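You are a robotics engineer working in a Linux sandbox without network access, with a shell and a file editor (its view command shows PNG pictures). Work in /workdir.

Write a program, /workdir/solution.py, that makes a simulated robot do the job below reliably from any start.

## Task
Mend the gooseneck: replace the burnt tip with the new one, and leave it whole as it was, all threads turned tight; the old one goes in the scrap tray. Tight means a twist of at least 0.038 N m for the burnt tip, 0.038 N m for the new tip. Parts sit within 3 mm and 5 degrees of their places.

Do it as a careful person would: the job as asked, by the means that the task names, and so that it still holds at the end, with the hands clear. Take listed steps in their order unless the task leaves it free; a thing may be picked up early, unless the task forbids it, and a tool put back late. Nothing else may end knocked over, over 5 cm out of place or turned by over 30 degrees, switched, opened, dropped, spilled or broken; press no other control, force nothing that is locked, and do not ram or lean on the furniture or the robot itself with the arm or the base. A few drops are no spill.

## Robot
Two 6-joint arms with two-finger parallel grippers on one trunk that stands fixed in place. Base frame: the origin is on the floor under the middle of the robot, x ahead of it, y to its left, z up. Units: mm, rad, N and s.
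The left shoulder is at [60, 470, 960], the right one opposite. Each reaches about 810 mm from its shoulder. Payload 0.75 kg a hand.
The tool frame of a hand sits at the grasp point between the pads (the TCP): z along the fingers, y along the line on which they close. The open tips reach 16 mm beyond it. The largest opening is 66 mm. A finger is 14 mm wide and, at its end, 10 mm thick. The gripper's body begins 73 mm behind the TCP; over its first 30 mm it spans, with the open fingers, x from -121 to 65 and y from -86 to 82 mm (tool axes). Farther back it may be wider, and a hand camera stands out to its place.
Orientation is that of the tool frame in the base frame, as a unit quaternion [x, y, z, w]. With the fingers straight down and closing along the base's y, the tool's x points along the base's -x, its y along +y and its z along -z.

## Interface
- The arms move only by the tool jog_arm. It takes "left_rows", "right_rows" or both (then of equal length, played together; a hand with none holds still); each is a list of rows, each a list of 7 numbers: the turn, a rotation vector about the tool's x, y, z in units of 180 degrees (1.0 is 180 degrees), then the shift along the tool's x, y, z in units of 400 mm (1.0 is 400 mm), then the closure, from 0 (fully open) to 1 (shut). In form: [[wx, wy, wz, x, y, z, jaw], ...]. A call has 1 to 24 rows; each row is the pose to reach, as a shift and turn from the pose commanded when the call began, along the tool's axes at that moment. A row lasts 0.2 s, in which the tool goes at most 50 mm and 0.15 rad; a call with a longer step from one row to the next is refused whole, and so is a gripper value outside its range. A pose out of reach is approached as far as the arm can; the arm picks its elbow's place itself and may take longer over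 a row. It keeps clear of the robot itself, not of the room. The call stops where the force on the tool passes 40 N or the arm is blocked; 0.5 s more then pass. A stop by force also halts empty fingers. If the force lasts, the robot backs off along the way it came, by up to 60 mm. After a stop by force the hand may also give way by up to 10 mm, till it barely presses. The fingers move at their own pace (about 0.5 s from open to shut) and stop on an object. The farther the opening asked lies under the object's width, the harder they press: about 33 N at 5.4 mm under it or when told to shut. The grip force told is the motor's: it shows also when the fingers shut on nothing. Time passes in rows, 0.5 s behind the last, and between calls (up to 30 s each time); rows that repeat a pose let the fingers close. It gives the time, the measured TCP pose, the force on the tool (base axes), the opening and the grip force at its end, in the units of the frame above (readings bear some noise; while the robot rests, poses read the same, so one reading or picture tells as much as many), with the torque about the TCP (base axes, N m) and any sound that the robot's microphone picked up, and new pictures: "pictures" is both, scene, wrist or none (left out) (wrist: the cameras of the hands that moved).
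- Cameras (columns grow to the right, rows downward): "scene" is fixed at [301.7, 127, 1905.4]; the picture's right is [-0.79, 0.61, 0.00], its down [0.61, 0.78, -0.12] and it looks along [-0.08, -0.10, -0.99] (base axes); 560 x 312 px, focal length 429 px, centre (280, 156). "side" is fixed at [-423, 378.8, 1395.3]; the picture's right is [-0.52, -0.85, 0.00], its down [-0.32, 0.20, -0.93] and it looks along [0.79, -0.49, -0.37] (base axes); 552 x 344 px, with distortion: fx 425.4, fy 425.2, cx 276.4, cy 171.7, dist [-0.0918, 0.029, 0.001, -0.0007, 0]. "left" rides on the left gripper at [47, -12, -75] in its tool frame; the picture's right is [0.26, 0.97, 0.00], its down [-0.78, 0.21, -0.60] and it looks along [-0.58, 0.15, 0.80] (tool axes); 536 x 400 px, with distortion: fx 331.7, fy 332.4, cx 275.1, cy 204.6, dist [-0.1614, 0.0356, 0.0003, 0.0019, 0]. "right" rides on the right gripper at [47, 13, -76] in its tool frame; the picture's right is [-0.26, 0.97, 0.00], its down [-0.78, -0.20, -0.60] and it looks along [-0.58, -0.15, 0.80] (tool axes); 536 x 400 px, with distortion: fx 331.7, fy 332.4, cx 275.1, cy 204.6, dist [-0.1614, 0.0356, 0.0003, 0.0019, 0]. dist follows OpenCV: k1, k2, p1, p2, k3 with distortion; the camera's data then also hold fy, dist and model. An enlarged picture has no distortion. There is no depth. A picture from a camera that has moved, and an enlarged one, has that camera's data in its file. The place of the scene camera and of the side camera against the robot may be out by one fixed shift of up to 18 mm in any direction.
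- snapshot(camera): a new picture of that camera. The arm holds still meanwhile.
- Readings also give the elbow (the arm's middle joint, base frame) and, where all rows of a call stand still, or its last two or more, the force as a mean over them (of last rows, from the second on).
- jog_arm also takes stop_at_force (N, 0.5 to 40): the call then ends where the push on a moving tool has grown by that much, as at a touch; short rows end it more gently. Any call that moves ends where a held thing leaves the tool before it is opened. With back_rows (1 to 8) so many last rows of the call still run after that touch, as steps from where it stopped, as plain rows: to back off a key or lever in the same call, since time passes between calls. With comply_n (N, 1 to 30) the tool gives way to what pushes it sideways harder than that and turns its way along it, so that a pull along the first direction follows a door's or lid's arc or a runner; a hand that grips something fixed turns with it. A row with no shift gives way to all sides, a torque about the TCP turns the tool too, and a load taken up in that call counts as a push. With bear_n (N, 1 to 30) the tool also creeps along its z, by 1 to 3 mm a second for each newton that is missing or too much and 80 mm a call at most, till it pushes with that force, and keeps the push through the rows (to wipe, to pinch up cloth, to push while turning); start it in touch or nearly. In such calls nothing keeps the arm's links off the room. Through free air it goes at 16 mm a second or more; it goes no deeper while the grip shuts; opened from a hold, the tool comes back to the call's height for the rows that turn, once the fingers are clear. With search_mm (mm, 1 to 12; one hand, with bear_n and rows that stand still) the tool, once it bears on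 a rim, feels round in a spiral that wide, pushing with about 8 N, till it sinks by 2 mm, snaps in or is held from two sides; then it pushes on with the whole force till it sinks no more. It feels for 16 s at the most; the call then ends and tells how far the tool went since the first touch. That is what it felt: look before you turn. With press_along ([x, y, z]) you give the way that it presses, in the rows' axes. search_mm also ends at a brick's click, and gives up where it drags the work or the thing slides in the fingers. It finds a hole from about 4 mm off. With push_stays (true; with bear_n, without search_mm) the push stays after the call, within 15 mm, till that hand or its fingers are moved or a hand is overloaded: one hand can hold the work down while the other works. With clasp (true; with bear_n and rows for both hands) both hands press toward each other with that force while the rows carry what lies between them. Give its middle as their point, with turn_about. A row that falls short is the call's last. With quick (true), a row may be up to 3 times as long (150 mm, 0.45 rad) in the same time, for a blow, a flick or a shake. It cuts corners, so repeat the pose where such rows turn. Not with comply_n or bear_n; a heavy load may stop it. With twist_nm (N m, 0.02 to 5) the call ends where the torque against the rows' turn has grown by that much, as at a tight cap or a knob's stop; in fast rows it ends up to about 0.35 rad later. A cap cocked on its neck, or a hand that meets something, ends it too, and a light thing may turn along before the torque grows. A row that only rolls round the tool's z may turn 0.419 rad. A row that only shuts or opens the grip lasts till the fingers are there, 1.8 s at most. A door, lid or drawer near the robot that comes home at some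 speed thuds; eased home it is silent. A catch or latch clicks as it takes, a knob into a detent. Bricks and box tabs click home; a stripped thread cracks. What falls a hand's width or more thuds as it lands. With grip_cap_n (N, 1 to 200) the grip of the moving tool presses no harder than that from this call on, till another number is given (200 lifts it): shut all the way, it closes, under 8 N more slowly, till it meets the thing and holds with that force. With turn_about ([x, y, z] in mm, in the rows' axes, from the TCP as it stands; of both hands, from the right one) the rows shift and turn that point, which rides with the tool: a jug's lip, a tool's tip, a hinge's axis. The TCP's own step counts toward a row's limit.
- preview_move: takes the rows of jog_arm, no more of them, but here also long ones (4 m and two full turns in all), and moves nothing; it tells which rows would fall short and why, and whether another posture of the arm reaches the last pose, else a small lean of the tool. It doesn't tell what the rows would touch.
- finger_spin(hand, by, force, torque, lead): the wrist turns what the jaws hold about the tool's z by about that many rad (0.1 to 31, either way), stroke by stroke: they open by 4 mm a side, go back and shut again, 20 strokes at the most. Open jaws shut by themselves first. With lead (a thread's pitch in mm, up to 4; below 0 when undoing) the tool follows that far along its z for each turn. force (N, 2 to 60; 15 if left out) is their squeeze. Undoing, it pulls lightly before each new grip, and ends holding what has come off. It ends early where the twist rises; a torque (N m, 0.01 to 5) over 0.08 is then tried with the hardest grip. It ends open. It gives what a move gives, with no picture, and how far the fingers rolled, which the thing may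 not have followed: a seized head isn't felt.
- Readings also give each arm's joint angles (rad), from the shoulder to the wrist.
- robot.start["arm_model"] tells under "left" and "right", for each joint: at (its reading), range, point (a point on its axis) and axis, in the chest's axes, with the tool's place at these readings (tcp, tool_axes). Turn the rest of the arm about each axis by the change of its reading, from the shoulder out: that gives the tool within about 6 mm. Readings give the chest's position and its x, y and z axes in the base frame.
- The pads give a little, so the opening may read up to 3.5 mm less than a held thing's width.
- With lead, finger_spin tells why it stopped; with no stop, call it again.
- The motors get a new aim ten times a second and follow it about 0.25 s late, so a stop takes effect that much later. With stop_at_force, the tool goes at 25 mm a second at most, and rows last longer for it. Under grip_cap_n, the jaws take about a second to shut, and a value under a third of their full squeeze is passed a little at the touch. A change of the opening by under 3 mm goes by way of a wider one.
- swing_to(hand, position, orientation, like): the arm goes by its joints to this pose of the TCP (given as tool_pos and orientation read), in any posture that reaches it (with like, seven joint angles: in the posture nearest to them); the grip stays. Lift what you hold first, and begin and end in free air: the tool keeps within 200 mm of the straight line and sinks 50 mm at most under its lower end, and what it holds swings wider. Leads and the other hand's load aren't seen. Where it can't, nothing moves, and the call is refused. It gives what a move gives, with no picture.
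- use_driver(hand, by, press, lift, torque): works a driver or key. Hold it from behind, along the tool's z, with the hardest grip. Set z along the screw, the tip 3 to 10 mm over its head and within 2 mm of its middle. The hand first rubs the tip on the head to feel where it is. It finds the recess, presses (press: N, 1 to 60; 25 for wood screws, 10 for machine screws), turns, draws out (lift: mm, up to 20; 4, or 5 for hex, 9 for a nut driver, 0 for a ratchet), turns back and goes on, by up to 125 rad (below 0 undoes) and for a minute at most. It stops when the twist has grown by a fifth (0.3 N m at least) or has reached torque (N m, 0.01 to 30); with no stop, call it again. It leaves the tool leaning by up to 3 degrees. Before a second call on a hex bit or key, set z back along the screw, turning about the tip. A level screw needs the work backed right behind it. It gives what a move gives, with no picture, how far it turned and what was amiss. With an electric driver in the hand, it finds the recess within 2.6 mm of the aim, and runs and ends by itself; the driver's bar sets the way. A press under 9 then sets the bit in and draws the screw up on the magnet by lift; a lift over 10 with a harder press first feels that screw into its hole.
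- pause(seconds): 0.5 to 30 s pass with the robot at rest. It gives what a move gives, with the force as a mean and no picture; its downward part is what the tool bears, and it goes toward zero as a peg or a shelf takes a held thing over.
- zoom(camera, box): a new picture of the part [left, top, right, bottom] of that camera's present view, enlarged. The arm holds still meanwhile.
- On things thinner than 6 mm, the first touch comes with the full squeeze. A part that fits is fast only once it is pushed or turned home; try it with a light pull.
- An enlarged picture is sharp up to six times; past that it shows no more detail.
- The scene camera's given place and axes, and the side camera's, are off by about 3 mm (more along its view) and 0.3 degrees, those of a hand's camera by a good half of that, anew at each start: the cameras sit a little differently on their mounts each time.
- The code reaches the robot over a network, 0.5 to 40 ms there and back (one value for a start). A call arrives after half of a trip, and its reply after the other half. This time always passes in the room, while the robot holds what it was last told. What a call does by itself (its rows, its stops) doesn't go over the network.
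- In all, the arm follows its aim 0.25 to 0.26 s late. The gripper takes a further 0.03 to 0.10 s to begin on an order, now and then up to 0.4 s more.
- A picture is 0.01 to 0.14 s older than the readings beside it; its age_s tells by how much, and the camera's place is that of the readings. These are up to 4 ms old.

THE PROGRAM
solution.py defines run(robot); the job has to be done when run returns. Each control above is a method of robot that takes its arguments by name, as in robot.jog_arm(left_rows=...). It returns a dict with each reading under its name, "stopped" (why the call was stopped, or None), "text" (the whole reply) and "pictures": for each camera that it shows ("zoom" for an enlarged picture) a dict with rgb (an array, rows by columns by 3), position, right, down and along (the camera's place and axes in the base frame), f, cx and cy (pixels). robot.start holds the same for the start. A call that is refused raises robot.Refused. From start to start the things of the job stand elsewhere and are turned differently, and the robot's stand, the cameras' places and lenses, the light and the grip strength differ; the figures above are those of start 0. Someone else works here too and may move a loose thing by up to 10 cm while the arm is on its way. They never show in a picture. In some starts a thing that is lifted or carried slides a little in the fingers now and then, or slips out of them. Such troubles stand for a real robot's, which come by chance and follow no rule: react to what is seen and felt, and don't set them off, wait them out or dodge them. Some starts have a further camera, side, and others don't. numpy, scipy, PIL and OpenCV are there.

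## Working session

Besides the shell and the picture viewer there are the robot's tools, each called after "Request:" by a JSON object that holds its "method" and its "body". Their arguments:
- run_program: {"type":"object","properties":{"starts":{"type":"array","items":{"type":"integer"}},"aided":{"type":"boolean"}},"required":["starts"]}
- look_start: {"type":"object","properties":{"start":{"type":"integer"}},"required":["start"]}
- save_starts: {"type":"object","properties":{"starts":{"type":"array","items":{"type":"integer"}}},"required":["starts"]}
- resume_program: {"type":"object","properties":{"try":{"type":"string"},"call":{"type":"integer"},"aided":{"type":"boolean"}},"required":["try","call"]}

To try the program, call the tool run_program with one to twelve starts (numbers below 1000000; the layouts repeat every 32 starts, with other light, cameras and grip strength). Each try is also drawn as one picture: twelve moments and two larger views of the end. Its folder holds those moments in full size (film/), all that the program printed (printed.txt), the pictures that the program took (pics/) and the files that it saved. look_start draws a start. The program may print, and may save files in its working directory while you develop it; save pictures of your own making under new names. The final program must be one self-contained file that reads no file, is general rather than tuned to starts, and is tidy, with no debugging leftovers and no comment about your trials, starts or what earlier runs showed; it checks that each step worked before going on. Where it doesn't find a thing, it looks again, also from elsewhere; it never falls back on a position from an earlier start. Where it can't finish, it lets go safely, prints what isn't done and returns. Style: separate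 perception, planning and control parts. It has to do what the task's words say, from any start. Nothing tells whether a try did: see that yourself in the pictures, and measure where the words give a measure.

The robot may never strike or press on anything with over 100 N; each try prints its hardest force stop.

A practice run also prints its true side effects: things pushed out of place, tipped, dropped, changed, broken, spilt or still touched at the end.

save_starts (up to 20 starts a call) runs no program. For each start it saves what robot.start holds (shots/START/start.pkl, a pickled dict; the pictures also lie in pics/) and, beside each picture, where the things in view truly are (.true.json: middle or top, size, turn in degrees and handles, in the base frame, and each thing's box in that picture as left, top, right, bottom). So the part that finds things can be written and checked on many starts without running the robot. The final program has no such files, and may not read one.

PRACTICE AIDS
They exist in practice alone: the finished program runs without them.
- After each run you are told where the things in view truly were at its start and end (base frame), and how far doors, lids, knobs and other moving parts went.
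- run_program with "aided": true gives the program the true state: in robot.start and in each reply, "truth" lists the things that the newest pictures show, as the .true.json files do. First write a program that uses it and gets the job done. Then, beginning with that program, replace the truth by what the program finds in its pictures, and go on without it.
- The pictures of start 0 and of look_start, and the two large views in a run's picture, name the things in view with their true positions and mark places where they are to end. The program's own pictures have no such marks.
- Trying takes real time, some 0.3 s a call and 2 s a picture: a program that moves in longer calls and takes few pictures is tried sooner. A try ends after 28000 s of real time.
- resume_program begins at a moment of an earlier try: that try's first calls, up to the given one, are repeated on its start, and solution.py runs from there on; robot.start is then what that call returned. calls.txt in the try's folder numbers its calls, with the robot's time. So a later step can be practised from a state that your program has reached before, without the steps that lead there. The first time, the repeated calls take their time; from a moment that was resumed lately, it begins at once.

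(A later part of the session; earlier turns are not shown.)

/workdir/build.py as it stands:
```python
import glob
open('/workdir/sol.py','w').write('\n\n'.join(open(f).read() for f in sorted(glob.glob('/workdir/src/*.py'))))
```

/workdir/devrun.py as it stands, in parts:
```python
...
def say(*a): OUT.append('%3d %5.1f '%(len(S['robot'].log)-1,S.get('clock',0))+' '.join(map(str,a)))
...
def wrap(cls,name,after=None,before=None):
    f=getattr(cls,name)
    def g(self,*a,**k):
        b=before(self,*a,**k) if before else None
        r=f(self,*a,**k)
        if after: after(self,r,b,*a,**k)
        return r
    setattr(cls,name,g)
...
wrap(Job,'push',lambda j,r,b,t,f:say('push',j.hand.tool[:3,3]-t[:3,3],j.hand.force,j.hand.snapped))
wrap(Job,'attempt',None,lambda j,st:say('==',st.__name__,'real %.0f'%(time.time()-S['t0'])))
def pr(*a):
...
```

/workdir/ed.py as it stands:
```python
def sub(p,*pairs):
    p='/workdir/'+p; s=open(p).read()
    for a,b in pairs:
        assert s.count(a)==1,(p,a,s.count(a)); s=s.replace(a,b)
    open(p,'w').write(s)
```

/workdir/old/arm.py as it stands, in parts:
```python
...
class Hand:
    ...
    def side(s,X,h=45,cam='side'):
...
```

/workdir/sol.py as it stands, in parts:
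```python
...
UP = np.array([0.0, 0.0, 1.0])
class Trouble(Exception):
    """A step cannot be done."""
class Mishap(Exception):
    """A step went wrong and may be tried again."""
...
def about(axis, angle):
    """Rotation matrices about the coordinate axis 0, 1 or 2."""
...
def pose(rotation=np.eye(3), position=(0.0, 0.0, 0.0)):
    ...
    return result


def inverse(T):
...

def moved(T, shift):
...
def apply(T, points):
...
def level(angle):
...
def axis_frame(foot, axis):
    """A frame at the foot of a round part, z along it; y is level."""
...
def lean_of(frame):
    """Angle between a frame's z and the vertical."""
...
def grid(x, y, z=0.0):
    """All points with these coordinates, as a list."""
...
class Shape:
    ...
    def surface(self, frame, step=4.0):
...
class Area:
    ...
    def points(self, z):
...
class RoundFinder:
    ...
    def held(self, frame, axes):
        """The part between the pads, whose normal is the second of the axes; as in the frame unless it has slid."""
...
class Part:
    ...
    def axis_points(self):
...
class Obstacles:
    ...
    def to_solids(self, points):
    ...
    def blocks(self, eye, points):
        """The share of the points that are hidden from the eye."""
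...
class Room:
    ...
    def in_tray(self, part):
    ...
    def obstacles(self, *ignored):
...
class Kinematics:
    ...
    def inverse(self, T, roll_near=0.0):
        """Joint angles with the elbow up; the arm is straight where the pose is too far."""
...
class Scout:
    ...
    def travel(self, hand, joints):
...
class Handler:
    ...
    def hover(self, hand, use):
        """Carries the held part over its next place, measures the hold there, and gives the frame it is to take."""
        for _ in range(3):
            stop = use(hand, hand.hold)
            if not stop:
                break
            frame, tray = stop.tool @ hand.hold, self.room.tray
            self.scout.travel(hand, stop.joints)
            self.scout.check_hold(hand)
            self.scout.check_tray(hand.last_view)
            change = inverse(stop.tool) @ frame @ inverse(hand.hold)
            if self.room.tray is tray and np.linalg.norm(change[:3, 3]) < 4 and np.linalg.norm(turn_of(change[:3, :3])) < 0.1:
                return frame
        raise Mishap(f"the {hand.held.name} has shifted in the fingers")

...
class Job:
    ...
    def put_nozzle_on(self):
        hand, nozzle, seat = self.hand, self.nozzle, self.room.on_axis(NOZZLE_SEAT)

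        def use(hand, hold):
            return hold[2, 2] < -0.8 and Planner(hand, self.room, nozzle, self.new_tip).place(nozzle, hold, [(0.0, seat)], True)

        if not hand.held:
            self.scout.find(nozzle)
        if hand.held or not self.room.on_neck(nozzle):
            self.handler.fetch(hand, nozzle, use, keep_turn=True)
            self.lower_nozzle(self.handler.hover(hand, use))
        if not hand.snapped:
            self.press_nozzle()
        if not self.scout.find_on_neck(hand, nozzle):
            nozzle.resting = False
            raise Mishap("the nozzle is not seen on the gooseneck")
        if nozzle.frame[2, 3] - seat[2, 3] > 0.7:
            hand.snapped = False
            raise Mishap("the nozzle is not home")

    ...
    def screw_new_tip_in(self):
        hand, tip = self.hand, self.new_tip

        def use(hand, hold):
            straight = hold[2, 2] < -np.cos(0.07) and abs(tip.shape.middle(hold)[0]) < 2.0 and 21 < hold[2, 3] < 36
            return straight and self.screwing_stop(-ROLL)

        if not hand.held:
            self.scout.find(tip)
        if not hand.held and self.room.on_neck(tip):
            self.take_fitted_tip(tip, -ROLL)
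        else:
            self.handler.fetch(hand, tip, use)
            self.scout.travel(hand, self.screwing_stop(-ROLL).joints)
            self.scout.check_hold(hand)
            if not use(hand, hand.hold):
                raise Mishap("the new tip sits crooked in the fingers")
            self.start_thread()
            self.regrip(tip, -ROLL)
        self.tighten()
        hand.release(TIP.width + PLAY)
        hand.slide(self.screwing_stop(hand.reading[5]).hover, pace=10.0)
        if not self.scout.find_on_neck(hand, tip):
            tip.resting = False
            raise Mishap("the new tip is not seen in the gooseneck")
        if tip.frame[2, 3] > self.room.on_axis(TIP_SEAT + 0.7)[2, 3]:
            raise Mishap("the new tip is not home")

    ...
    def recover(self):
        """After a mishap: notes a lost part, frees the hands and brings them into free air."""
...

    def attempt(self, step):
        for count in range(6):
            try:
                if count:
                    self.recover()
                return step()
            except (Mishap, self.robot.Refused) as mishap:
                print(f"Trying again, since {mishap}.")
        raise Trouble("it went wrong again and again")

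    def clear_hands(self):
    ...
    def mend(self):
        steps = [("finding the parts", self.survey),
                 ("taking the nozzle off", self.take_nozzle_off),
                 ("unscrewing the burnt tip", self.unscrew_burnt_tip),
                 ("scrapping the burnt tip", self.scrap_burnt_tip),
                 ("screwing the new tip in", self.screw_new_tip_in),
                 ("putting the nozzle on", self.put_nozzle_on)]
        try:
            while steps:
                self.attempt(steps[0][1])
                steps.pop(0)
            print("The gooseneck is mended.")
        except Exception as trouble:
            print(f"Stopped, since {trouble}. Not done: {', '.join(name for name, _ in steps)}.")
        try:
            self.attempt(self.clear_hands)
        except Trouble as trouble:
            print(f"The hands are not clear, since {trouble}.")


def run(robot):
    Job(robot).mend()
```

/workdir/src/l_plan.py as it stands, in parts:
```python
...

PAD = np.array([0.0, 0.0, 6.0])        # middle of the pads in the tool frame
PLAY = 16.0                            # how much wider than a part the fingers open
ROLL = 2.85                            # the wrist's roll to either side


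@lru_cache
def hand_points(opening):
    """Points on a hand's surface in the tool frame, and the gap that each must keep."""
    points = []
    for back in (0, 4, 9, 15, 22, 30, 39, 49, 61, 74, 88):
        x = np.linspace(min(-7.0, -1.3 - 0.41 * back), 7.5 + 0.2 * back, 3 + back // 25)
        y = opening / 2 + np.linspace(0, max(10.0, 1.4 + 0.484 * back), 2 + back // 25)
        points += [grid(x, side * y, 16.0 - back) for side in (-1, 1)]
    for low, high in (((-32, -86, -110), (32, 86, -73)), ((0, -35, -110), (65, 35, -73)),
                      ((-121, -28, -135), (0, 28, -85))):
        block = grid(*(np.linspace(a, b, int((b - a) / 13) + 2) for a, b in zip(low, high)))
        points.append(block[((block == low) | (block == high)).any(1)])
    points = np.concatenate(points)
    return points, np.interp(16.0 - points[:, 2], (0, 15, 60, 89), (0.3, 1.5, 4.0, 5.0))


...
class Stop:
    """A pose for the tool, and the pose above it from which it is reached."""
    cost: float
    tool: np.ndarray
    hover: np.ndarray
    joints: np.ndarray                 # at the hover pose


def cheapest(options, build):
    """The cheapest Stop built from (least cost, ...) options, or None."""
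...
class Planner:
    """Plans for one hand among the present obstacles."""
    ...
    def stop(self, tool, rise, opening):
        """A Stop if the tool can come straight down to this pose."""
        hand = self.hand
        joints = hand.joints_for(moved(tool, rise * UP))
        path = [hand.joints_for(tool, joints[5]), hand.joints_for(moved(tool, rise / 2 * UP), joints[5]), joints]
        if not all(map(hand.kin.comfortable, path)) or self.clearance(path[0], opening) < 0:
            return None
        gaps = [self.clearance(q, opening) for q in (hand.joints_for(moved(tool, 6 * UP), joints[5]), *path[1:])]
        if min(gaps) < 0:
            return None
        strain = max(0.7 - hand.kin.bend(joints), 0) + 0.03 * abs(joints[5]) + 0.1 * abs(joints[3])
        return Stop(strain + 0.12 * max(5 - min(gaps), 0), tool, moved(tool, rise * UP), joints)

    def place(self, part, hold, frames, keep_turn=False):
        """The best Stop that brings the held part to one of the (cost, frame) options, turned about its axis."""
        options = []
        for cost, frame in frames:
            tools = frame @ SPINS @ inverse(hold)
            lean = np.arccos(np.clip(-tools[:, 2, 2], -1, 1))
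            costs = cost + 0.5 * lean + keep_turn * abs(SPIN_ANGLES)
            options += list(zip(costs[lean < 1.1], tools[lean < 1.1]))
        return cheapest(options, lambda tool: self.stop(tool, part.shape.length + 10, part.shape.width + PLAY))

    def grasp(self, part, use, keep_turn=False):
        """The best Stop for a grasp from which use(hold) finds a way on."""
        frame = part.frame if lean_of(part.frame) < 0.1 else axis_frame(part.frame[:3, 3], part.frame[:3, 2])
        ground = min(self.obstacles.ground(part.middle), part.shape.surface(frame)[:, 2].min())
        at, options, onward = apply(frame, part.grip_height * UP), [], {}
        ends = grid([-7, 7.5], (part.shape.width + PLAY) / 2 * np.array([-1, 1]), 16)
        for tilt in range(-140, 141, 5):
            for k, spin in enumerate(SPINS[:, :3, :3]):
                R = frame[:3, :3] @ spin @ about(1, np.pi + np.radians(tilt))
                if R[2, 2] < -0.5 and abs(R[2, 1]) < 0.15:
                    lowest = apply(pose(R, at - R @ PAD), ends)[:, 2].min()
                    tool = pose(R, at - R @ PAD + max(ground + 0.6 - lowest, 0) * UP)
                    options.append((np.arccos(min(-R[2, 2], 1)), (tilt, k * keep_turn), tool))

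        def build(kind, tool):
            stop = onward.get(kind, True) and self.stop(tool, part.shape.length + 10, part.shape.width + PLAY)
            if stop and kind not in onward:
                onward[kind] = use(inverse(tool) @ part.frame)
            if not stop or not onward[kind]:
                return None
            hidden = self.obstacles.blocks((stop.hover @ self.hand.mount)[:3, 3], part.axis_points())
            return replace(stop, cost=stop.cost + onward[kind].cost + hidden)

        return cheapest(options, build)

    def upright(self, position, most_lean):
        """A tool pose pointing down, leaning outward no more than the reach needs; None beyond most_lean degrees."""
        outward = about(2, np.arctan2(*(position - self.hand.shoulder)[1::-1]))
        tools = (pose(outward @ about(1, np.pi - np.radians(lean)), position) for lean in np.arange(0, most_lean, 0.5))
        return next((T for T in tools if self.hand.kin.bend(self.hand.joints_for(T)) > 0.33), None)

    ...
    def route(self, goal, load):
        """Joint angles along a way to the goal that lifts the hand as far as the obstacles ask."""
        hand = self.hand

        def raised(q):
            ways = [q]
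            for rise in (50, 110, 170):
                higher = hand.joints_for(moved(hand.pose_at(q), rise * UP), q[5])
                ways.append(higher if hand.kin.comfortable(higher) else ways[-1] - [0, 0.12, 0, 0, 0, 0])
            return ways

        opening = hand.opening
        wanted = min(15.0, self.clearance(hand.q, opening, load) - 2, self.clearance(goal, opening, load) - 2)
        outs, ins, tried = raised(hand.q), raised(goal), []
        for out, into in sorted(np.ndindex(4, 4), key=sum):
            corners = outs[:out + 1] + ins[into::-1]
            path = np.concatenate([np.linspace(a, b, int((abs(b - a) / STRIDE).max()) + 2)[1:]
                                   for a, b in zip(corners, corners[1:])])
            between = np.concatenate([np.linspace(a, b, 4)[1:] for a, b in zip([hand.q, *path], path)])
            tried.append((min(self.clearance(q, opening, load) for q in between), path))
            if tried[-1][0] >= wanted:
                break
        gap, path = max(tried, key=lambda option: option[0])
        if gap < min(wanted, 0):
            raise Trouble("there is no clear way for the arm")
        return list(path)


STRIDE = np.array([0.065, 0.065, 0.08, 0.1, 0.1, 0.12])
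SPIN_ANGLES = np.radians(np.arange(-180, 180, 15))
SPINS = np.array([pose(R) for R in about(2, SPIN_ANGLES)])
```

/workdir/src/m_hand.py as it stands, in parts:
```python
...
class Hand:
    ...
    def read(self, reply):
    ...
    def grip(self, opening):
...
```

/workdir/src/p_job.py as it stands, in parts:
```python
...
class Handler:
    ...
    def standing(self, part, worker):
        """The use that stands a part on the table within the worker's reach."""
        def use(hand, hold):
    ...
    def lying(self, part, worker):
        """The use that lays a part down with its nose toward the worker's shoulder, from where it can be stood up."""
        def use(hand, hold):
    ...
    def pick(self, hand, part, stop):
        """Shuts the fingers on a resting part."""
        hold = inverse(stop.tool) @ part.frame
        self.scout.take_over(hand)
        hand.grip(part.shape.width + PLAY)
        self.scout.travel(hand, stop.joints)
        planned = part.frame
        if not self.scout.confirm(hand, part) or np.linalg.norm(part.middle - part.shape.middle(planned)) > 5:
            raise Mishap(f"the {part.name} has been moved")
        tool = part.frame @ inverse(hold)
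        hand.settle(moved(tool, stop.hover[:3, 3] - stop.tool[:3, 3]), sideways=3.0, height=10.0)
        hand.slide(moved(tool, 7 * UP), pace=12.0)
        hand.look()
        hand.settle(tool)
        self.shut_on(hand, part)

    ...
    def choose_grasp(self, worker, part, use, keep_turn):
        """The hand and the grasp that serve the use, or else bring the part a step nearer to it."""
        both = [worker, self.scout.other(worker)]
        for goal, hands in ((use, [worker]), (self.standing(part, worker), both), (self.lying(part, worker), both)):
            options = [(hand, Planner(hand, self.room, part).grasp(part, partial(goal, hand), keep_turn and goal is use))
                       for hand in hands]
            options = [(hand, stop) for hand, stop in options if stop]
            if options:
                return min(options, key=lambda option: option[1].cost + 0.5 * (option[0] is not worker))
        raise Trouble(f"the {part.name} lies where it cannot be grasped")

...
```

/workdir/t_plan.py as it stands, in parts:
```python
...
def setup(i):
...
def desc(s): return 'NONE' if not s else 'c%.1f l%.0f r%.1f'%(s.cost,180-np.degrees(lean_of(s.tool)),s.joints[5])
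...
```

View /workdir/v/a.png

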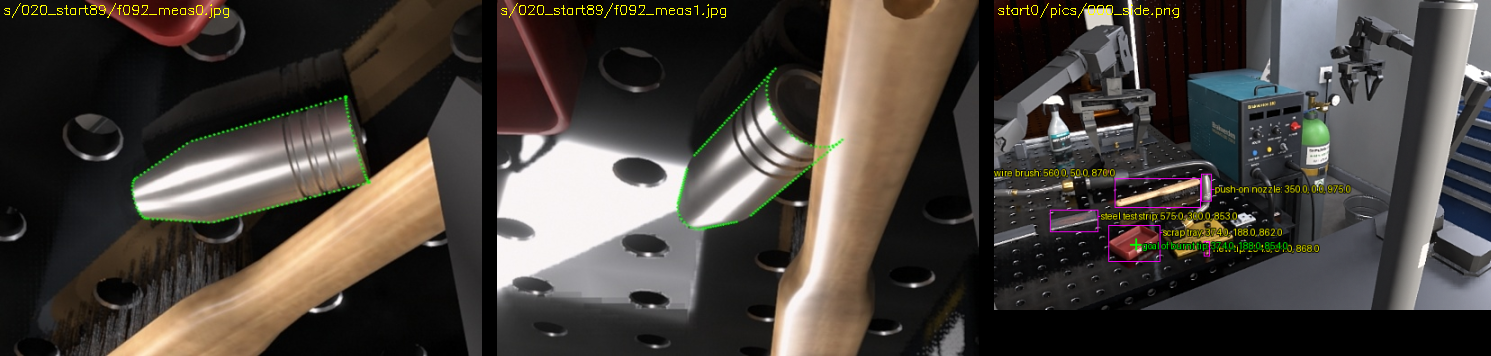

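```bash
cd /workdir; cat > /tmp/e2.py <<'E'
import sys; sys.path.insert(0,'/workdir')
from ed import sub
s=open('/workdir/src/l_plan.py').read()
i=s.index('    def grasp(self'); j=s.index('    def upright(self')
s=s[:i]+'''    def grasp_poses(self, part, height, depth):
        """Tilt, spin and tool pose of the grasps at a height on a part, with its axis at a depth between the pads."""
        frame = part.frame if lean_of(part.frame) < 0.1 else axis_frame(part.frame[:3, 3], part.frame[:3, 2])
        ground = min(self.obstacles.ground(part.middle), part.shape.surface(frame)[:, 2].min())
        ends = grid([-7, 7.5], (part.shape.width + PLAY) / 2 * np.array([-1, 1]), FINGER_END)
        for tilt in range(-140, 141, 5):
            for spin, R in enumerate(frame[:3, :3] @ SPINS[:, :3, :3] @ about(1, np.pi + np.radians(tilt))):
                if R[2, 2] < -0.5 and abs(R[2, 1]) < 0.15:
                    tool = pose(R, apply(frame, height * UP) - depth * R[:, 2])
                    yield tilt, spin, moved(tool, max(ground + 0.6 - apply(tool, ends)[:, 2].min(), 0) * UP)

    def grasp(self, part, use, keep_turn=False, styles=PLAIN_GRASP):
        """The best Stop for a grasp from which use(hold) finds a way on."""
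        options, onward = [], {}
        for cost, along, depth, play in styles:
            for tilt, spin, tool in self.grasp_poses(part, part.grip_height + along * part.shape.length, depth):
                kind = along, depth, tilt, spin * keep_turn
                options.append((cost + np.pi - lean_of(tool), kind, tool, part.shape.width + play))

        def build(kind, tool, opening):
            stop = onward.get(kind, True) and self.stop(tool, part.shape.length + 10, opening)
            if stop and kind not in onward:
                onward[kind] = use(inverse(tool) @ part.frame)
            if not stop or not onward[kind]:
                return None
            hidden = self.obstacles.blocks((stop.hover @ self.hand.mount)[:3, 3], part.axis_points())
            return replace(stop, cost=stop.cost + onward[kind].cost + hidden)

        return cheapest(options, build)

'''+s[j:]
open('/workdir/src/l_plan.py','w').write(s)
sub('src/l_plan.py',
('''PAD = np.array([0.0, 0.0, 6.0])        # middle of the pads in the tool frame
''','''PAD, FINGER_END = 6.0, 16.0            # middle of the pads and end of the fingers along the tool's z
'''),
('''ROLL = 2.85                            # the wrist's roll to either side
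''','''ROLL = 2.85                            # the wrist's roll to either side
STRIDE = np.array([0.065, 0.065, 0.08, 0.1, 0.1, 0.12])        # of the joints in one row
SPIN_ANGLES = np.radians(np.arange(-180, 180, 15))
SPINS = np.array([pose(R) for R in about(2, SPIN_ANGLES)])

# Styles of grasp: cost, shift along the part as a share of its length, depth between the pads, play.
PLAIN_GRASP = [(0.0, 0.0, PAD, PLAY)]
CRAMPED_GRASPS = [(abs(along) + (depth - PAD) / 20 + (PLAY - play) / 30, along, depth, play)
                  for along in (0.0, -0.23, 0.17) for depth in (PAD, 12.0) for play in (PLAY, 6.0)]
'''),
('''        return list(path)


STRIDE = np.array([0.065, 0.065, 0.08, 0.1, 0.1, 0.12])
SPIN_ANGLES = np.radians(np.arange(-180, 180, 15))
SPINS = np.array([pose(R) for R in about(2, SPIN_ANGLES)])
''','''        return list(path)
'''),
('''    joints: np.ndarray                 # at the hover pose
''','''    joints: np.ndarray                 # at the hover pose
    opening: float = None
'''),
('''tool, moved(tool, rise * UP), joints)''','''tool, moved(tool, rise * UP), joints, opening)'''),
('''grid(x, side * y, 16.0 - back)''','''grid(x, side * y, FINGER_END - back)'''),
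('''np.interp(16.0 - points[:, 2]''','''np.interp(FINGER_END - points[:, 2]'''),
('''lambda tool: self.stop(tool, part.shape.length + 10, part.shape.width + PLAY))''','''lambda tool: self.stop(tool, part.shape.length + 10, part.shape.width + PLAY))'''),
)
sub('src/p_job.py',
('''        hand.grip(part.shape.width + PLAY)
        self.scout.travel(hand, stop.joints)
        planned = part.frame
''','''        hand.grip(part.shape.width + PLAY)
        self.scout.travel(hand, stop.joints)
        planned = part.frame
'''),
('''        tool = part.frame @ inverse(hold)
''','''        tool = part.frame @ inverse(hold)
        if stop.opening < part.shape.width + PLAY:
            hand.grip(stop.opening)
'''),
('''        for goal, hands in ((use, [worker]), (self.standing(part, worker), both), (self.lying(part, worker), both)):
            options = [(hand, Planner(hand, self.room, part).grasp(part, partial(goal, hand), keep_turn and goal is use))
                       for hand in hands]
''','''        stand, lay = self.standing(part, worker), self.lying(part, worker)
        for goal, hands, styles in ((use, [worker], PLAIN_GRASP), (stand, both, PLAIN_GRASP),
                                    (lay, both, PLAIN_GRASP), (lay, both, CRAMPED_GRASPS)):
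            planners = [Planner(hand, self.room, part) for hand in hands]
            options = [(planner.hand, planner.grasp(part, partial(goal, planner.hand), keep_turn and goal is use, styles))
                       for planner in planners]
'''),
('PAD[2]','PAD'))
E
python3 /tmp/e2.py && python3 build.py && cat > t_stuck.py <<'E'
from t_plan import *
rng=np.random.default_rng(int(sys.argv[1])); which=sys.argv[2]; N=int(sys.argv[3]); res=[]
for n in range(N):
    i=rng.integers(32); j=setup(i); room=j.room; h=j.hand; G=room.gooseneck[:3,3]
    P=j.nozzle if which=='n' else j.new_tip
    if which=='n': j.new_tip.resting=False
    else: j.nozzle.resting=False
    ob=room.obstacles(P); r=P.shape.width/2
    def fr(c,a):
        return axis_frame(c-P.shape.length/2*level(a),level(a))
    def ok(F): return ob.to_solids(P.shape.surface(F)).min()>0
    while True:
        c=np.r_[G[:2]+rng.normal(0,70,2)+[40,30],850+r+.05]; c[2]=ob.ground(c+[0,0,30])+r+.2; a=rng.uniform(0,6.28)
        if ok(fr(c,a)) and c[2]<875 and c[0]>235: break
    hit=False
    for k in range(int(rng.uniform(0,150))):
        if not ok(fr(c+level(a+1.57),a)): hit=True; break
        if c[0]<235 or ob.ground(c+level(a+1.57))<c[2]-r-1: break
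        c=c+level(a+1.57)
    P.frame=fr(c,a); t0=time.time()
    try:
        hh,s=j.handler.choose_grasp(h,P,lambda h,hold:None,False); o='%s %s op%.0f'%(hh.side[0],desc(s),s.opening)
        hold=inverse(s.tool)@P.frame; o+=' stand' if j.handler.standing(P,h)(hh,hold) else ' lay'
    except Trouble: o='STUCK'
    intray=room.tray is not None and room.in_tray(P)
    if 'stand' not in o: print(i,(c-G).round(),'a%.0f'%np.degrees(a),'hit' if hit else '','tray' if intray else '',o,'%.1fs'%(time.time()-t0),flush=True)
    res.append(o)
print({k:sum(k in o for o in res) for k in('stand','lay','STUCK')})
E
(python3 t_stuck.py 1 n 40 > /tmp/n.txt &  python3 t_stuck.py 2 t 40 > /tmp/t.txt; wait); cat /tmp/n.txt /tmp/t.txt
```

```text
15 [112.  97.  12.] a341   l c0.8 l20 r-0.6 op40 lay 0.2s
16 [ 60. -25.  12.] a147 hit  r c1.1 l10 r1.3 op40 lay 0.3s
0 [ 84. -15.  12.] a165   STUCK 1.3s
14 [-72. -19.  20.] a94   r c0.8 l25 r-1.3 op40 lay 0.8s
15 [-49.  55.  20.] a3 hit  r c0.3 l0 r-2.1 op40 lay 1.3s
15 [-75. -52.  12.] a23 hit  r c0.1 l0 r-2.6 op40 lay 0.4s
21 [73. 91. 12.] a143   STUCK 0.7s
10 [95. 87. 12.] a196   r c0.0 l0 r0.3 op40 lay 0.3s
8 [179.  28.  12.] a285 hit  STUCK 0.7s
22 [ 34. -87.  12.] a145   r c0.0 l0 r1.3 op40 lay 0.5s
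26 [ 92. 118.  12.] a356 hit  STUCK 1.2s
26 [164. -11.  12.] a269   STUCK 0.8s
11 [128. 109.  12.] a6   r c1.2 l25 r0.9 op40 lay 0.4s
31 [176.  57.  12.] a285 hit  STUCK 0.6s
9 [ 68. -72.  12.] a103   l c0.3 l5 r0.5 op40 lay 1.0s
17 [69. 12. 12.] a12   r c0.5 l10 r0.5 op40 lay 0.3s
24 [ 31. -52.  12.] a57 hit  r c0.5 l5 r2.9 op40 lay 0.6s
4 [ 47. -78.  12.] a130   r c0.0 l0 r1.6 op40 lay 0.4s
29 [44. 17. 12.] a104 hit  STUCK 1.3s
19 [104.  -4.  12.] a247   r c0.4 l5 r-0.5 op40 lay 0.3s
8 [ 44. -19.  12.] a78 hit  r c1.4 l20 r-0.5 op40 lay 1.3s
16 [ 28. -52.  12.] a48 hit  r c1.0 l15 r-0.1 op40 lay 1.3s
30 [72. 20. 12.] a30 hit  r c1.4 l15 r0.1 op40 lay 0.9s
0 [103.  24.  12.] a222   r c1.0 l20 r-2.9 op40 lay 0.3s
19 [117.  28.  12.] a329 hit  r c0.8 l10 r-1.9 op40 lay 1.2s
16 [64. 60. 12.] a24 hit  STUCK 0.9s
{'stand': 14, 'lay': 18, 'STUCK': 8}
26 [-1.  9. 22.] a33   STUCK 1.1s
8 [106.  46.   5.] a20   l c0.6 l5 r-1.1 op26 lay 0.4s
6 [40. 48.  5.] a114 hit  STUCK 1.3s
21 [175. -73.   5.] a39   r c0.8 l20 r-0.3 op26 lay 0.6s
6 [128. -81.   5.] a14 hit  STUCK 0.9s
18 [ 45. 109.   5.] a139 hit  r c2.1 l20 r1.6 op16 lay 1.4s
14 [  5. -53.   5.] a82 hit  r c1.0 l25 r1.8 op26 lay 0.8s
31 [121. 115.   5.] a334   l c0.5 l10 r-0.3 op26 lay 0.6s
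17 [-22.  58.  13.] a353 hit  STUCK 1.4s
8 [ 5. 48. 13.] a53 hit  STUCK 1.3s
21 [38. 93.  5.] a75 hit  STUCK 1.2s
29 [174.  58.   5.] a325 hit  l c2.4 l30 r-0.2 op16 lay 1.0s
7 [133.  -8.   5.] a223   r c0.0 l0 r-0.2 op26 lay 0.4s
25 [-7. -8. 22.] a146   STUCK 1.4s
12 [179.  29.   5.] a318 hit  STUCK 0.6s
19 [145. -68.   5.] a197   r c0.0 l0 r0.2 op26 lay 0.9s
16 [94. 59.  5.] a348   STUCK 0.7s
3 [ 80. -56.   5.] a130   r c0.0 l0 r1.5 op26 lay 0.3s
20 [ 146. -107.    5.] a205   r c0.0 l0 r0.1 op26 lay 0.6s
6 [179.  25.   5.] a234 hit  r c2.2 l35 r-0.7 op16 lay 1.2s
17 [-115.   59.    5.] a40   r c0.1 l0 r-2.7 op26 lay 0.7s
29 [ 97. -45.   5.] a346   r c0.4 l0 r1.1 op26 lay 0.3s
21 [41. 68.  5.] a97   STUCK 1.2s
25 [-96.  51.   5.] a268   r c0.5 l0 r-0.4 op26 lay 1.4s
23 [102. 195.   5.] a321   l c1.2 l40 r-0.3 op26 lay 0.2s
22 [ 75. -75.   5.] a69   r c0.2 l5 r2.6 op26 lay 0.3s
15 [ -40. -130.    5.] a242 hit  r c0.2 l5 r-0.3 op26 lay 1.0s
5 [139. 146.   5.] a321   l c0.5 l15 r-0.1 op26 lay 0.2s
4 [ 144. -160.    5.] a215   r c0.0 l0 r-0.2 op26 lay 0.6s
18 [42. 94.  5.] a61 hit  STUCK 1.1s
13 [103.  43.   5.] a16 hit  STUCK 0.7s
7 [128.  45.   5.] a336   r c0.1 l0 r-2.1 op26 lay 0.3s
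{'stand': 8, 'lay': 20, 'STUCK': 12}
```

```bash
cd /workdir; cat > /tmp/e3.py <<'E'
import sys; sys.path.insert(0,'/workdir')
from ed import sub
s=open('/workdir/src/p_job.py').read()
i=s.index('        try:\n            while steps:'); j=s.index('def run(robot)')
s=s[:i]+'''        undone = [name for name, _ in steps]
        for name, step in steps:
            if self.succeeds(name, step):
                undone.remove(name)
            elif step != self.scrap_burnt_tip or not self.succeeds("clearing the hands", self.clear_hands):
                break
        self.succeeds("clearing the hands", self.clear_hands)
        print(f"Not done: {', '.join(undone)}." if undone else "The gooseneck is mended.")


'''+s[j:]
open('/workdir/src/p_job.py','w').write(s)
sub('src/p_job.py',
('''    def attempt(self, step):
        for count in range(6):
            try:
                if count:
                    self.recover()
                return step()
            except (Mishap, self.robot.Refused) as mishap:
                print(f"Trying again, since {mishap}.")
        raise Trouble("it went wrong again and again")
''','''    def succeeds(self, name, step):
        """Runs a step, and again after each mishap. Tells whether it came to its end."""
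        for count in range(7):
            try:
                if count:
                    self.recover()
                step()
                return True
            except (Mishap, self.robot.Refused) as mishap:
                print(f"Mishap in {name}: {mishap}.")
            except Exception as trouble:
                print(f"Giving up {name}: {trouble}.")
                break
        return False
'''),
('''        if nozzle.frame[2, 3] - seat[2, 3] > 0.7:''','''        if nozzle.frame[2, 3] - seat[2, 3] > (1.8 if hand.snapped else 0.7):'''),
('''TIP_SEAT + 0.7)''','''TIP_SEAT + 1.2)'''),
('''        raise Mishap(f"the {hand.held.name} has shifted in the fingers")''','''        raise Mishap(f"the {hand.held.name} cannot be put down as it sits in the fingers")'''))
sub('devrun.py',("wrap(Job,'attempt',None,lambda j,st:say(","wrap(Job,'succeeds',None,lambda j,n,st:say("))
E
python3 /tmp/e3.py && python3 build.py && python3 -c "import devrun" && cp sol.py old/sol022.py; cat solution.py
```

```text
import sys; sys.path.insert(0,'/workdir')
from devrun import run
```

Request:
{"method": "run_program", "body": {"starts": [96,112,125,104,121,102,113,106,100,107,118,117], "aided": true}}

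```text
start 96: the program ran to its end; ended at 449 s after 332 calls; force stops 0; side effects: none; picture: runs/022_start96/film.png
truly, at the start (base frame, mm): new tip middle [254.0, 51.0, 868.0], turned -151.0 degrees; push-on nozzle middle [350.0, 0.0, 975.0], turned -90.0 degrees; scrap top [374.0, 188.0, 854.0], turned -68.0 degrees; scrap tray middle [374.0, 188.0, 862.0], turned -68.0 degrees; wire brush middle [560.0, 50.0, 870.0], turned -85.0 degrees; steel test strip middle [575.0, 300.0, 853.0], turned -95.0 degrees
truly, at the end (base frame, mm): new tip middle [350.0, 0.0, 986.0], turned 25.0 degrees; push-on nozzle middle [349.0, 0.0, 975.0], turned -85.0 degrees; burnt tip middle [381.0, 183.0, 859.0], turned -136.0 degrees; scrap top [374.0, 188.0, 854.0], turned -68.0 degrees; steel test strip middle [580.0, 460.0, 853.0], turned -87.0 degrees; scrap tray middle [374.0, 188.0, 862.0], turned -68.0 degrees; steel test strip middle [575.0, 300.0, 853.0], turned -95.0 degrees
truly, parts that move: torch trigger slides from 0 (shut) to 3 (open) mm: -0 at the start, -0 to -0 on the way, -0 at the end
The gooseneck is mended.

start 112: the program ran to its end; ended at 690 s after 538 calls; force stops 0; side effects: none; picture: runs/022_start112/film.png
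truly, at the start (base frame, mm): new tip middle [502.0, -118.0, 868.0], turned 87.0 degrees; push-on nozzle middle [400.0, -50.0, 975.0], turned -90.0 degrees; scrap top [444.0, 160.0, 854.0], turned -66.0 degrees; scrap tray middle [444.0, 160.0, 862.0], turned -66.0 degrees
truly, at the end (base frame, mm): new tip middle [400.0, -50.0, 986.0], turned -104.0 degrees; push-on nozzle middle [400.0, -50.0, 975.0], turned -92.0 degrees; scrap top [444.0, 160.0, 854.0], turned -66.0 degrees
truly, parts that move: torch trigger slides from 0 (shut) to 3 (open) mm: -0 at the start, -0 to -0 on the way, -0 at the end
Giving up scrapping the burnt tip: the burnt tip cannot be brought into a fitting grasp.
Not done: scrapping the burnt tip.

start 125: the program ran to its end; ended at 550 s after 401 calls; force stops 0; side effects: none; picture: runs/022_start125/film.png
truly, at the start (base frame, mm): new tip middle [449.0, -74.0, 868.0], turned -12.0 degrees; push-on nozzle middle [350.0, 0.0, 975.0], turned -90.0 degrees; burnt tip middle [350.0, 0.0, 986.0], turned -90.0 degrees; scrap top [326.0, 190.0, 854.0], turned -109.0 degrees; scrap tray middle [326.0, 190.0, 862.0], turned -109.0 degrees; wire brush middle [560.0, 50.0, 870.0], turned -85.0 degrees; steel test strip middle [575.0, 300.0, 853.0], turned -95.0 degrees
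truly, at the end (base frame, mm): new tip middle [425.0, -126.0, 868.0], turned -27.0 degrees; push-on nozzle middle [475.0, 125.0, 882.0], turned -75.0 degrees; burnt tip middle [316.0, 195.0, 859.0], turned -133.0 degrees; scrap top [326.0, 190.0, 854.0], turned -109.0 degrees; scrap tray middle [326.0, 190.0, 862.0], turned -109.0 degrees; steel test strip middle [580.0, 460.0, 853.0], turned -87.0 degrees; steel test strip middle [575.0, 300.0, 853.0], turned -95.0 degrees
truly, parts that move: torch trigger slides from 0 (shut) to 3 (open) mm: -0 at the start, -0 to -0 on the way, -0 at the end
Giving up screwing the new tip in: the new tip cannot be brought into a fitting grasp.
Not done: screwing the new tip in, putting the nozzle on.

start 104: the program ran to its end; ended at 548 s after 378 calls; force stops 0; side effects: none; picture: runs/022_start104/film.png
truly, at the start (base frame, mm): new tip middle [347.0, -25.0, 868.0], turned -117.0 degrees; push-on nozzle middle [400.0, 50.0, 975.0], turned -90.0 degrees; scrap top [511.0, 195.0, 854.0], turned -78.0 degrees; scrap tray middle [511.0, 195.0, 862.0], turned -78.0 degrees; wire brush middle [610.0, 100.0, 870.0], turned -85.0 degrees
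truly, at the end (base frame, mm): new tip middle [400.0, 50.0, 986.0], turned 74.0 degrees; push-on nozzle middle [400.0, 50.0, 975.0], turned -90.0 degrees; burnt tip middle [498.0, 198.0, 859.0], turned -112.0 degrees; scrap top [511.0, 195.0, 854.0], turned -78.0 degrees
truly, parts that move: torch trigger slides from 0 (shut) to 3 (open) mm: -0 at the start, -0 to -0 on the way, -0 at the end
The gooseneck is mended.

start 121: the program ran to its end; ended at 515 s after 364 calls; force stops 0; side effects: none; picture: runs/022_start121/film.png
truly, at the start (base frame, mm): new tip middle [339.0, 89.0, 868.0], turned 155.0 degrees; push-on nozzle middle [350.0, -50.0, 975.0], turned -90.0 degrees; burnt tip middle [350.0, -50.0, 986.0], turned -90.0 degrees; scrap top [446.0, 93.0, 854.0], turned -81.0 degrees; scrap tray middle [446.0, 93.0, 862.0], turned -81.0 degrees; wire brush middle [560.0, 0.0, 870.0], turned -85.0 degrees
truly, at the end (base frame, mm): new tip middle [350.0, -50.0, 986.0], turned 146.0 degrees; push-on nozzle middle [350.0, -50.0, 975.0], turned -93.0 degrees; burnt tip middle [444.0, 86.0, 859.0], turned -14.0 degrees; scrap top [446.0, 93.0, 854.0], turned -81.0 degrees; steel test strip middle [580.0, 410.0, 853.0], turned -87.0 degrees
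truly, parts that move: torch trigger slides from 0 (shut) to 3 (open) mm: -0 at the start, -0 to -0 on the way, -0 at the end
The gooseneck is mended.

start 102: the program ran to its end; ended at 515 s after 366 calls; force stops 0; side effects: none; picture: runs/022_start102/film.png
truly, at the start (base frame, mm): new tip middle [260.0, -92.0, 855.0], turned 92.0 degrees; push-on nozzle middle [350.0, -150.0, 975.0], turned -90.0 degrees; scrap top [452.0, -187.0, 854.0], turned -140.0 degrees; scrap tray middle [452.0, -187.0, 862.0], turned -140.0 degrees; wire brush middle [560.0, -100.0, 870.0], turned -85.0 degrees; steel test strip middle [580.0, 310.0, 853.0], turned -87.0 degrees
truly, at the end (base frame, mm): new tip middle [350.0, -150.0, 986.0], turned 137.0 degrees; push-on nozzle middle [350.0, -150.0, 975.0], turned -88.0 degrees; burnt tip middle [444.0, -188.0, 859.0], turned -60.0 degrees; scrap top [452.0, -187.0, 854.0], turned -140.0 degrees; scrap tray middle [452.0, -187.0, 862.0], turned -140.0 degrees; steel test strip middle [580.0, 310.0, 853.0], turned -87.0 degrees
truly, parts that move: torch trigger slides from 0 (shut) to 3 (open) mm: -0 at the start, -0 to -0 on the way, -0 at the end
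Mishap in screwing the new tip in: the right arm was stopped: stopped in row 7 (right hand): the held thing left the tool; the commanded pose is now the measured one.
The gooseneck is mended.

start 113: the program ran to its end; ended at 415 s after 303 calls; force stops 0; side effects: none; picture: runs/022_start113/film.png
truly, at the start (base frame, mm): new tip middle [346.0, -203.0, 856.0], turned -175.0 degrees; push-on nozzle middle [350.0, -150.0, 975.0], turned -90.0 degrees; burnt tip middle [350.0, -150.0, 986.0], turned -90.0 degrees; scrap top [444.0, -40.0, 854.0], turned -115.0 degrees; scrap tray middle [444.0, -40.0, 862.0], turned -115.0 degrees; wire brush middle [560.0, -100.0, 870.0], turned -85.0 degrees; steel test strip middle [580.0, 310.0, 853.0], turned -87.0 degrees
truly, at the end (base frame, mm): new tip middle [350.0, -150.0, 986.0], turned -178.0 degrees; push-on nozzle middle [350.0, -150.0, 975.0], turned -90.0 degrees; burnt tip middle [435.0, -48.0, 859.0], turned -48.0 degrees; scrap top [444.0, -40.0, 854.0], turned -115.0 degrees; steel test strip middle [580.0, 310.0, 853.0], turned -87.0 degrees
truly, parts that move: torch trigger slides from 0 (shut) to 3 (open) mm: -0 at the start, -0 to -0 on the way, -0 at the end
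The gooseneck is mended.

start 106: the program ran to its end; ended at 403 s after 300 calls; force stops 0; side effects: none; picture: runs/022_start106/film.png
truly, at the start (base frame, mm): new tip middle [370.0, -218.0, 876.0], turned 111.0 degrees; push-on nozzle middle [400.0, -250.0, 975.0], turned -90.0 degrees; burnt tip middle [400.0, -250.0, 986.0], turned -90.0 degrees; scrap top [464.0, -40.0, 854.0], turned -94.0 degrees; wire brush middle [610.0, -200.0, 870.0], turned -85.0 degrees
truly, at the end (base frame, mm): new tip middle [400.0, -250.0, 986.0], turned -65.0 degrees; push-on nozzle middle [400.0, -250.0, 975.0], turned -94.0 degrees; burnt tip middle [455.0, -44.0, 859.0], turned -55.0 degrees; scrap top [465.0, -40.0, 854.0], turned -94.0 degrees
truly, parts that move: torch trigger slides from 0 (shut) to 3 (open) mm: -0 at the start, -0 to -0 on the way, -0 at the end
The gooseneck is mended.

start 100: the program ran to its end; ended at 405 s after 303 calls; force stops 0; side effects: none; picture: runs/022_start100/film.png
truly, at the start (base frame, mm): new tip middle [463.0, 30.0, 868.0], turned 169.0 degrees; push-on nozzle middle [350.0, -100.0, 975.0], turned -90.0 degrees; burnt tip middle [350.0, -100.0, 986.0], turned -90.0 degrees; scrap top [393.0, 112.0, 854.0], turned -85.0 degrees; scrap tray middle [393.0, 112.0, 862.0], turned -85.0 degrees; wire brush middle [560.0, -50.0, 870.0], turned -85.0 degrees; steel test strip middle [575.0, 200.0, 853.0], turned -95.0 degrees
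truly, at the end (base frame, mm): new tip middle [350.0, -100.0, 986.0], turned -30.0 degrees; push-on nozzle middle [350.0, -100.0, 975.0], turned -90.0 degrees; burnt tip middle [385.0, 108.0, 859.0], turned -64.0 degrees; scrap top [393.0, 112.0, 854.0], turned -85.0 degrees; steel test strip middle [580.0, 360.0, 853.0], turned -87.0 degrees
truly, parts that move: torch trigger slides from 0 (shut) to 3 (open) mm: -0 at the start, -0 to -0 on the way, -0 at the end
The gooseneck is mended.

start 107: the program ran to its end; ended at 408 s after 284 calls; force stops 0; side effects: tn tip is still touched; picture: runs/022_start107/film.png
truly, at the start (base frame, mm): new tip middle [402.0, -12.0, 855.0], turned -91.0 degrees; push-on nozzle middle [350.0, -100.0, 975.0], turned -90.0 degrees; burnt tip middle [350.0, -100.0, 986.0], turned -90.0 degrees; scrap top [290.0, 116.0, 854.0], turned -95.0 degrees; scrap tray middle [290.0, 116.0, 862.0], turned -95.0 degrees; wire brush middle [560.0, -50.0, 870.0], turned -85.0 degrees; steel test strip middle [575.0, 200.0, 853.0], turned -95.0 degrees
truly, at the end (base frame, mm): new tip middle [479.0, -123.0, 914.0], turned 130.0 degrees; push-on nozzle middle [425.0, -175.0, 882.0], turned -90.0 degrees; burnt tip middle [285.0, 107.0, 859.0], turned -30.0 degrees; scrap top [290.0, 116.0, 854.0], turned -95.0 degrees; wire brush middle [560.0, -50.0, 870.0], turned -85.0 degrees; scrap tray middle [290.0, 116.0, 862.0], turned -95.0 degrees; torch trigger middle [739.0, 65.0, 903.0], slid to -0.0 (shut 0.0, open 3.0); steel test strip middle [575.0, 200.0, 853.0], turned -95.0 degrees; welding torch middle [849.0, 167.0, 877.0], turned -30.0 degrees; steel test strip middle [580.0, 360.0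, 853.0], turned -87.0 degrees
truly, parts that move: torch trigger slides from 0 (shut) to 3 (open) mm: -0 at the start, -0 to -0 on the way, -0 at the end
Mishap in screwing the new tip in: the new tip has been moved.
Mishap in screwing the new tip in: the new tip cannot be put down as it sits in the fingers.
Mishap in screwing the new tip in: the new tip cannot be put down as it sits in the fingers.
Mishap in screwing the new tip in: the new tip cannot be put down as it sits in the fingers.
Mishap in screwing the new tip in: the new tip cannot be put down as it sits in the fingers.
Mishap in screwing the new tip in: the new tip cannot be put down as it sits in the fingers.
Mishap in screwing the new tip in: the new tip cannot be put down as it sits in the fingers.
Mishap in clearing the hands: the new tip cannot be put down as it sits in the fingers.
Mishap in clearing the hands: the new tip cannot be put down as it sits in the fingers.
Mishap in clearing the hands: the new tip cannot be put down as it sits in the fingers.
Mishap in clearing the hands: the new tip cannot be put down as it sits in the fingers.
Mishap in clearing the hands: the new tip cannot be put down as it sits in the fingers.
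Mishap in clearing the hands: the new tip cannot be put down as it sits in the fingers.
Mishap in clearing the hands: the new tip cannot be put down as it sits in the fingers.
Not done: screwing the new tip in, putting the nozzle on.

start 118: the program ran to its end; ended at 466 s after 337 calls; force stops 0; side effects: none; picture: runs/022_start118/film.png
truly, at the start (base frame, mm): new tip middle [403.0, -113.0, 855.0], turned -81.0 degrees; push-on nozzle middle [350.0, -100.0, 975.0], turned -90.0 degrees; burnt tip middle [350.0, -100.0, 986.0], turned -90.0 degrees; scrap top [328.0, 138.0, 854.0], turned -57.0 degrees; scrap tray middle [328.0, 138.0, 862.0], turned -57.0 degrees; wire brush middle [560.0, -50.0, 870.0], turned -85.0 degrees; steel test strip middle [575.0, 200.0, 853.0], turned -95.0 degrees
truly, at the end (base frame, mm): new tip middle [350.0, -100.0, 986.0], turned -75.0 degrees; push-on nozzle middle [350.0, -100.0, 975.0], turned -91.0 degrees; burnt tip middle [316.0, 135.0, 859.0], turned -58.0 degrees; scrap top [328.0, 138.0, 854.0], turned -57.0 degrees; steel test strip middle [580.0, 360.0, 853.0], turned -87.0 degrees
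truly, parts that move: torch trigger slides from 0 (shut) to 3 (open) mm: -0 at the start, -0 to -0 on the way, -0 at the end
The gooseneck is mended.

start 117: the program ran to its end; ended at 419 s after 311 calls; force stops 0; side effects: none; picture: runs/022_start117/film.png
truly, at the start (base frame, mm): new tip middle [492.0, -34.0, 868.0], turned -28.0 degrees; push-on nozzle middle [400.0, -150.0, 975.0], turned -90.0 degrees; burnt tip middle [400.0, -150.0, 986.0], turned -90.0 degrees; scrap top [378.0, 64.0, 854.0], turned -85.0 degrees; scrap tray middle [378.0, 64.0, 862.0], turned -85.0 degrees; wire brush middle [610.0, -100.0, 870.0], turned -85.0 degrees
truly, at the end (base frame, mm): new tip middle [400.0, -150.0, 986.0], turned 136.0 degrees; push-on nozzle middle [400.0, -150.0, 975.0], turned -92.0 degrees; burnt tip middle [375.0, 55.0, 859.0], turned -41.0 degrees; scrap top [378.0, 64.0, 854.0], turned -85.0 degrees
truly, parts that move: torch trigger slides from 0 (shut) to 3 (open) mm: -0 at the start, -0 to -0 on the way, -0 at the end
Mishap in putting the nozzle on: the nozzle has been moved.
The gooseneck is mended.
```

```bash
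cd /workdir; grep -v "look\|settle" runs/022_start112/trace.txt | sed -n '/scrap_burnt/,$p' | cut -c1-150 | grep "pick\|release\|==" | head -12; echo; grep -v "look\|settle" runs/022_start125/trace.txt | sed -n '/screw_new/,$p' | cut -c1-150 | grep "pick\|release\|==" | head -12; echo;  grep -v "settle" runs/022_start107/trace.txt | sed -n '/screw_new/,$p' | cut -c1-150 | head -40
```

```text
134 184.1 == scrap_burnt_tip real 185
148 204.4 release [ 74.4 -25.8  -2.3] ax[ 0.2  0.1 57.3] F [2.6 2.8 0. ]
149 206.5 pick right burnt tip [ 74.4 -25.8   0.1] ax[ 0.   0.  57.3] lean 10 cost 1.0 [ 0.7  0.8  0.8  0.2  1.5 -1.1]
171 233.5 release [ 74.8 -25.7  -1. ] ax[ 0.   0.2 57.3] F [ 0.7  0.8 -0.5]
172 235.6 pick right burnt tip [ 74.8 -25.7  -0.1] ax[ 0.   0.  57.3] lean 10 cost 1.0 [ 0.7  0.8  0.8  0.2  1.5 -1.2]
199 266.1 release [ 74.5 -26.8  -1.1] ax[-0.   0.2 57.3] F [-4.8 -3.9 -0.6]
200 268.4 pick right burnt tip [ 74.5 -26.8   0.1] ax[-0.   0.  57.3] lean 10 cost 1.0 [ 0.7  0.8  0.8  0.2  1.5 -1.2]
229 302.1 release [ 74.2 -26.   -0.8] ax[ 0.   0.2 57.3] F [4.7 4.2 1.3]
230 304.2 pick right burnt tip [ 74.2 -26.   -0.1] ax[ 0.   0.  57.3] lean 10 cost 1.0 [ 0.7  0.8  0.8  0.2  1.5 -1.2]
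259 337.9 release [ 74.6 -25.9  -1. ] ax[ 0.2  0.1 57.3] F [-3.3 -2.3 -0.4]
260 340.2 pick right burnt tip [ 74.6 -25.9  -0.1] ax[ 0.   0.  57.3] lean 10 cost 1.0 [ 0.7  0.8  0.8  0.2  1.5 -1.1]
288 372.1 release [ 74.6 -25.   -0.3] ax[-0.  -0.  57.3] F [5.1 3.8 1.3]

154 221.0 == screw_new_tip_in real 244
159 241.1 pick right new tip [ 98.5 -75.7   0. ] ax[-0.   0.  57.3] lean 10 cost 0.5 [ 0.8  0.6  1.1  0.   1.2 -0.1]
190 285.6 release [ 75.7 -26.9   0.4] ax[-0.1  0.  57.3] F [2.4 4.3 0. ]
191 287.8 pick right new tip [ 75.7 -26.9   0.1] ax[-0.   0.  57.3] lean 15 cost 0.6 [ 0.8  0.8  0.9  0.2  1.4 -1.1]
221 323.8 release [ 75.5 -26.1  -0. ] ax[-0.3  0.  57.3] F [-0.6 -0.7 -0.5]
222 325.9 pick right new tip [ 75.5 -26.1  -0.1] ax[-0.   0.  57.3] lean 15 cost 0.6 [ 0.8  0.8  0.9  0.2  1.4 -1.1]
251 359.9 release [ 75.5 -25.9   0.7] ax[-0.2 -0.1 57.3] F [-3.8 -4.   0.7]
252 362.0 pick right new tip [ 75.5 -25.9   0.1] ax[-0.  -0.  57.3] lean 15 cost 0.6 [ 0.8  0.8  0.9  0.2  1.4 -1.1]
279 394.1 release [ 74.7 -26.7  -0.1] ax[ 0.   0.2 57.3] F [ 0.7  2.1 -0.1]
280 396.3 pick right new tip [ 74.7 -26.7   0.1] ax[ 0.   0.  57.3] lean 15 cost 0.6 [ 0.8  0.8  0.9  0.2  1.4 -1.1]
307 428.7 release [ 75.3 -26.6  -0.7] ax[ 0.1 -0.1 57.3] F [0.6 1.5 0.2]
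308 430.8 pick right new tip [ 75.3 -26.6  -0.1] ax[ 0.  -0.  57.3] lean 15 cost 0.6 [ 0.8  0.8  0.9  0.2  1.4 -1.1]

139 199.6 == screw_new_tip_in real 237
139 199.6 pick right new tip [34.5 87.8  5.5] ax[57.3 -1.  -0.7] lean 1 cost 0.4 [ 0.9  0.9  0.6  0.   1.7 -2.2]
145 214.0 look r True (np.int64(101), 149) [ 0.2 -1.3  1.7] z61
146 214.0 confirm False 0.19/0.00 [0. 0. 0.]
146 214.0 PRINT Mishap in screwing the new tip in: the new tip has been moved.
159 234.4 look r True (np.int64(257), 345) [-0.2 -0.1  0.9] z98
164 239.6 measure new tip [107.1  12.9   5.2] True 0.82/0.95 [88.1  9.3  5. ] ax[57.2 -2.5  0.5]
164 239.6 pick right new tip [88.1  9.3  5. ] ax[57.2 -2.5  0.5] lean 0 cost 0.1 [ 0.8  0.8  0.9 -0.   1.5  0.8]
169 247.4 confirm True 0.80/0.95 [-0.2 -0.  -1. ]
173 252.2 look r True (np.int64(61), 76) [ 0.2 -0.2  0.6] z19
176 255.8 shut new tip 8.8 hold [22.3 -0.  12.1] [-57.3   0.    0.1]
180 263.8 look r True (np.int64(90), 136) [0.  0.4 0.6] z61
181 263.8 hold q 0.88/0.53 [21.6 -0.1 11.6] [-57.2  -0.    2.6] foot [132.2  -9.7  49.8]
184 267.9 look r True (np.int64(59), 76) [ 0.4 -0.8  0.1] z24
185 267.9 hold q 0.81/0.55 [21.6 -0.1 11.2] [-57.2  -0.    3.1] foot [133.9  -9.9  12. ]
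191 276.5 release [132.8  -9.1   5.6] ax[-26.2 -51.   -0. ] F [2.8 2.5 0.6]
192 278.7 pick right new tip [132.8  -9.1   5.1] ax[-26.2 -51.   -0. ] lean 0 cost 0.0 [ 0.7  0.7  1.   0.   1.4 -0.4]
198 288.9 look r True (np.int64(119), 156) [-0.3  0.7  0.5] z58
199 288.9 confirm True 0.89/0.94 [-0.2  0.4  0.8]
202 292.2 look r True (np.int64(66), 88) [ 0.5  0.3 -0.6] z22
209 301.2 shut new tip 8.8 hold [-20.9  -0.   10.7] [57.3  0.   0.1]
214 307.5 look r True (np.int64(96), 129) [ 0.4 -0.   0.7] z64
215 307.5 hold q 0.80/0.60 [-21.3  -0.1  10.8] [57.3  0.1  0.1] foot [139.4 -14.2  52.8]
219 312.9 look r False (0, 0) [0.6 0.5 1.7] z21
220 312.9 hold q 0.84/0.65 [-21.4  -0.1  10.9] [57.3  0.2  0.4] foot [138.1 -16.6   9.8]
228 324.5 release [139.1 -14.5   5.7] ax[-44.1 -36.6  -0. ] F [4.7 2.2 5.7]
229 326.6 pick right new tip [139.1 -14.5   5.1] ax[-44.1 -36.6  -0. ] lean 0 cost 0.0 [ 0.7  0.7  1.   0.   1.4 -0. ]
235 331.9 look r True (np.int64(112), 155) [0.4 0.3 1.1] z61
236 331.9 confirm True 0.89/0.98 [-0.3  0.6  1. ]
243 340.5 shut new tip 8.7 hold [-21.   -0.   12.4] [57.3  0.   0.1]
248 345.2 hold q 0.86/0.65 [-20.4  -0.1  12.2] [57.   0.8 -5.6] foot [138.6 -15.4  50.5]
248 345.2 PRINT Mishap in screwing the new tip in: the new tip cannot be put down as it sits in the fingers.
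250 349.7 PRINT Mishap in screwing the new tip in: the new tip cannot be put down as it sits in the fingers.
252 353.1 PRINT Mishap in screwing the new tip in: the new tip cannot be put down as it sits in the fingers.
254 356.7 PRINT Mishap in screwing the new tip in: the new tip cannot be put down as it sits in the fingers.
256 360.1 PRINT Mishap in screwing the new tip in: the new tip cannot be put down as it sits in the fingers.
258 363.6 PRINT Mishap in screwing the new tip in: the new tip cannot be put down as it sits in the fingers.
258 363.6 == clear_hands real 414
260 367.1 PRINT Mishap in clearing the hands: the new tip cannot be put down as it sits in the fingers.
264 373.9 PRINT Mishap in clearing the hands: the new tip cannot be put down as it sits in the fingers.
```

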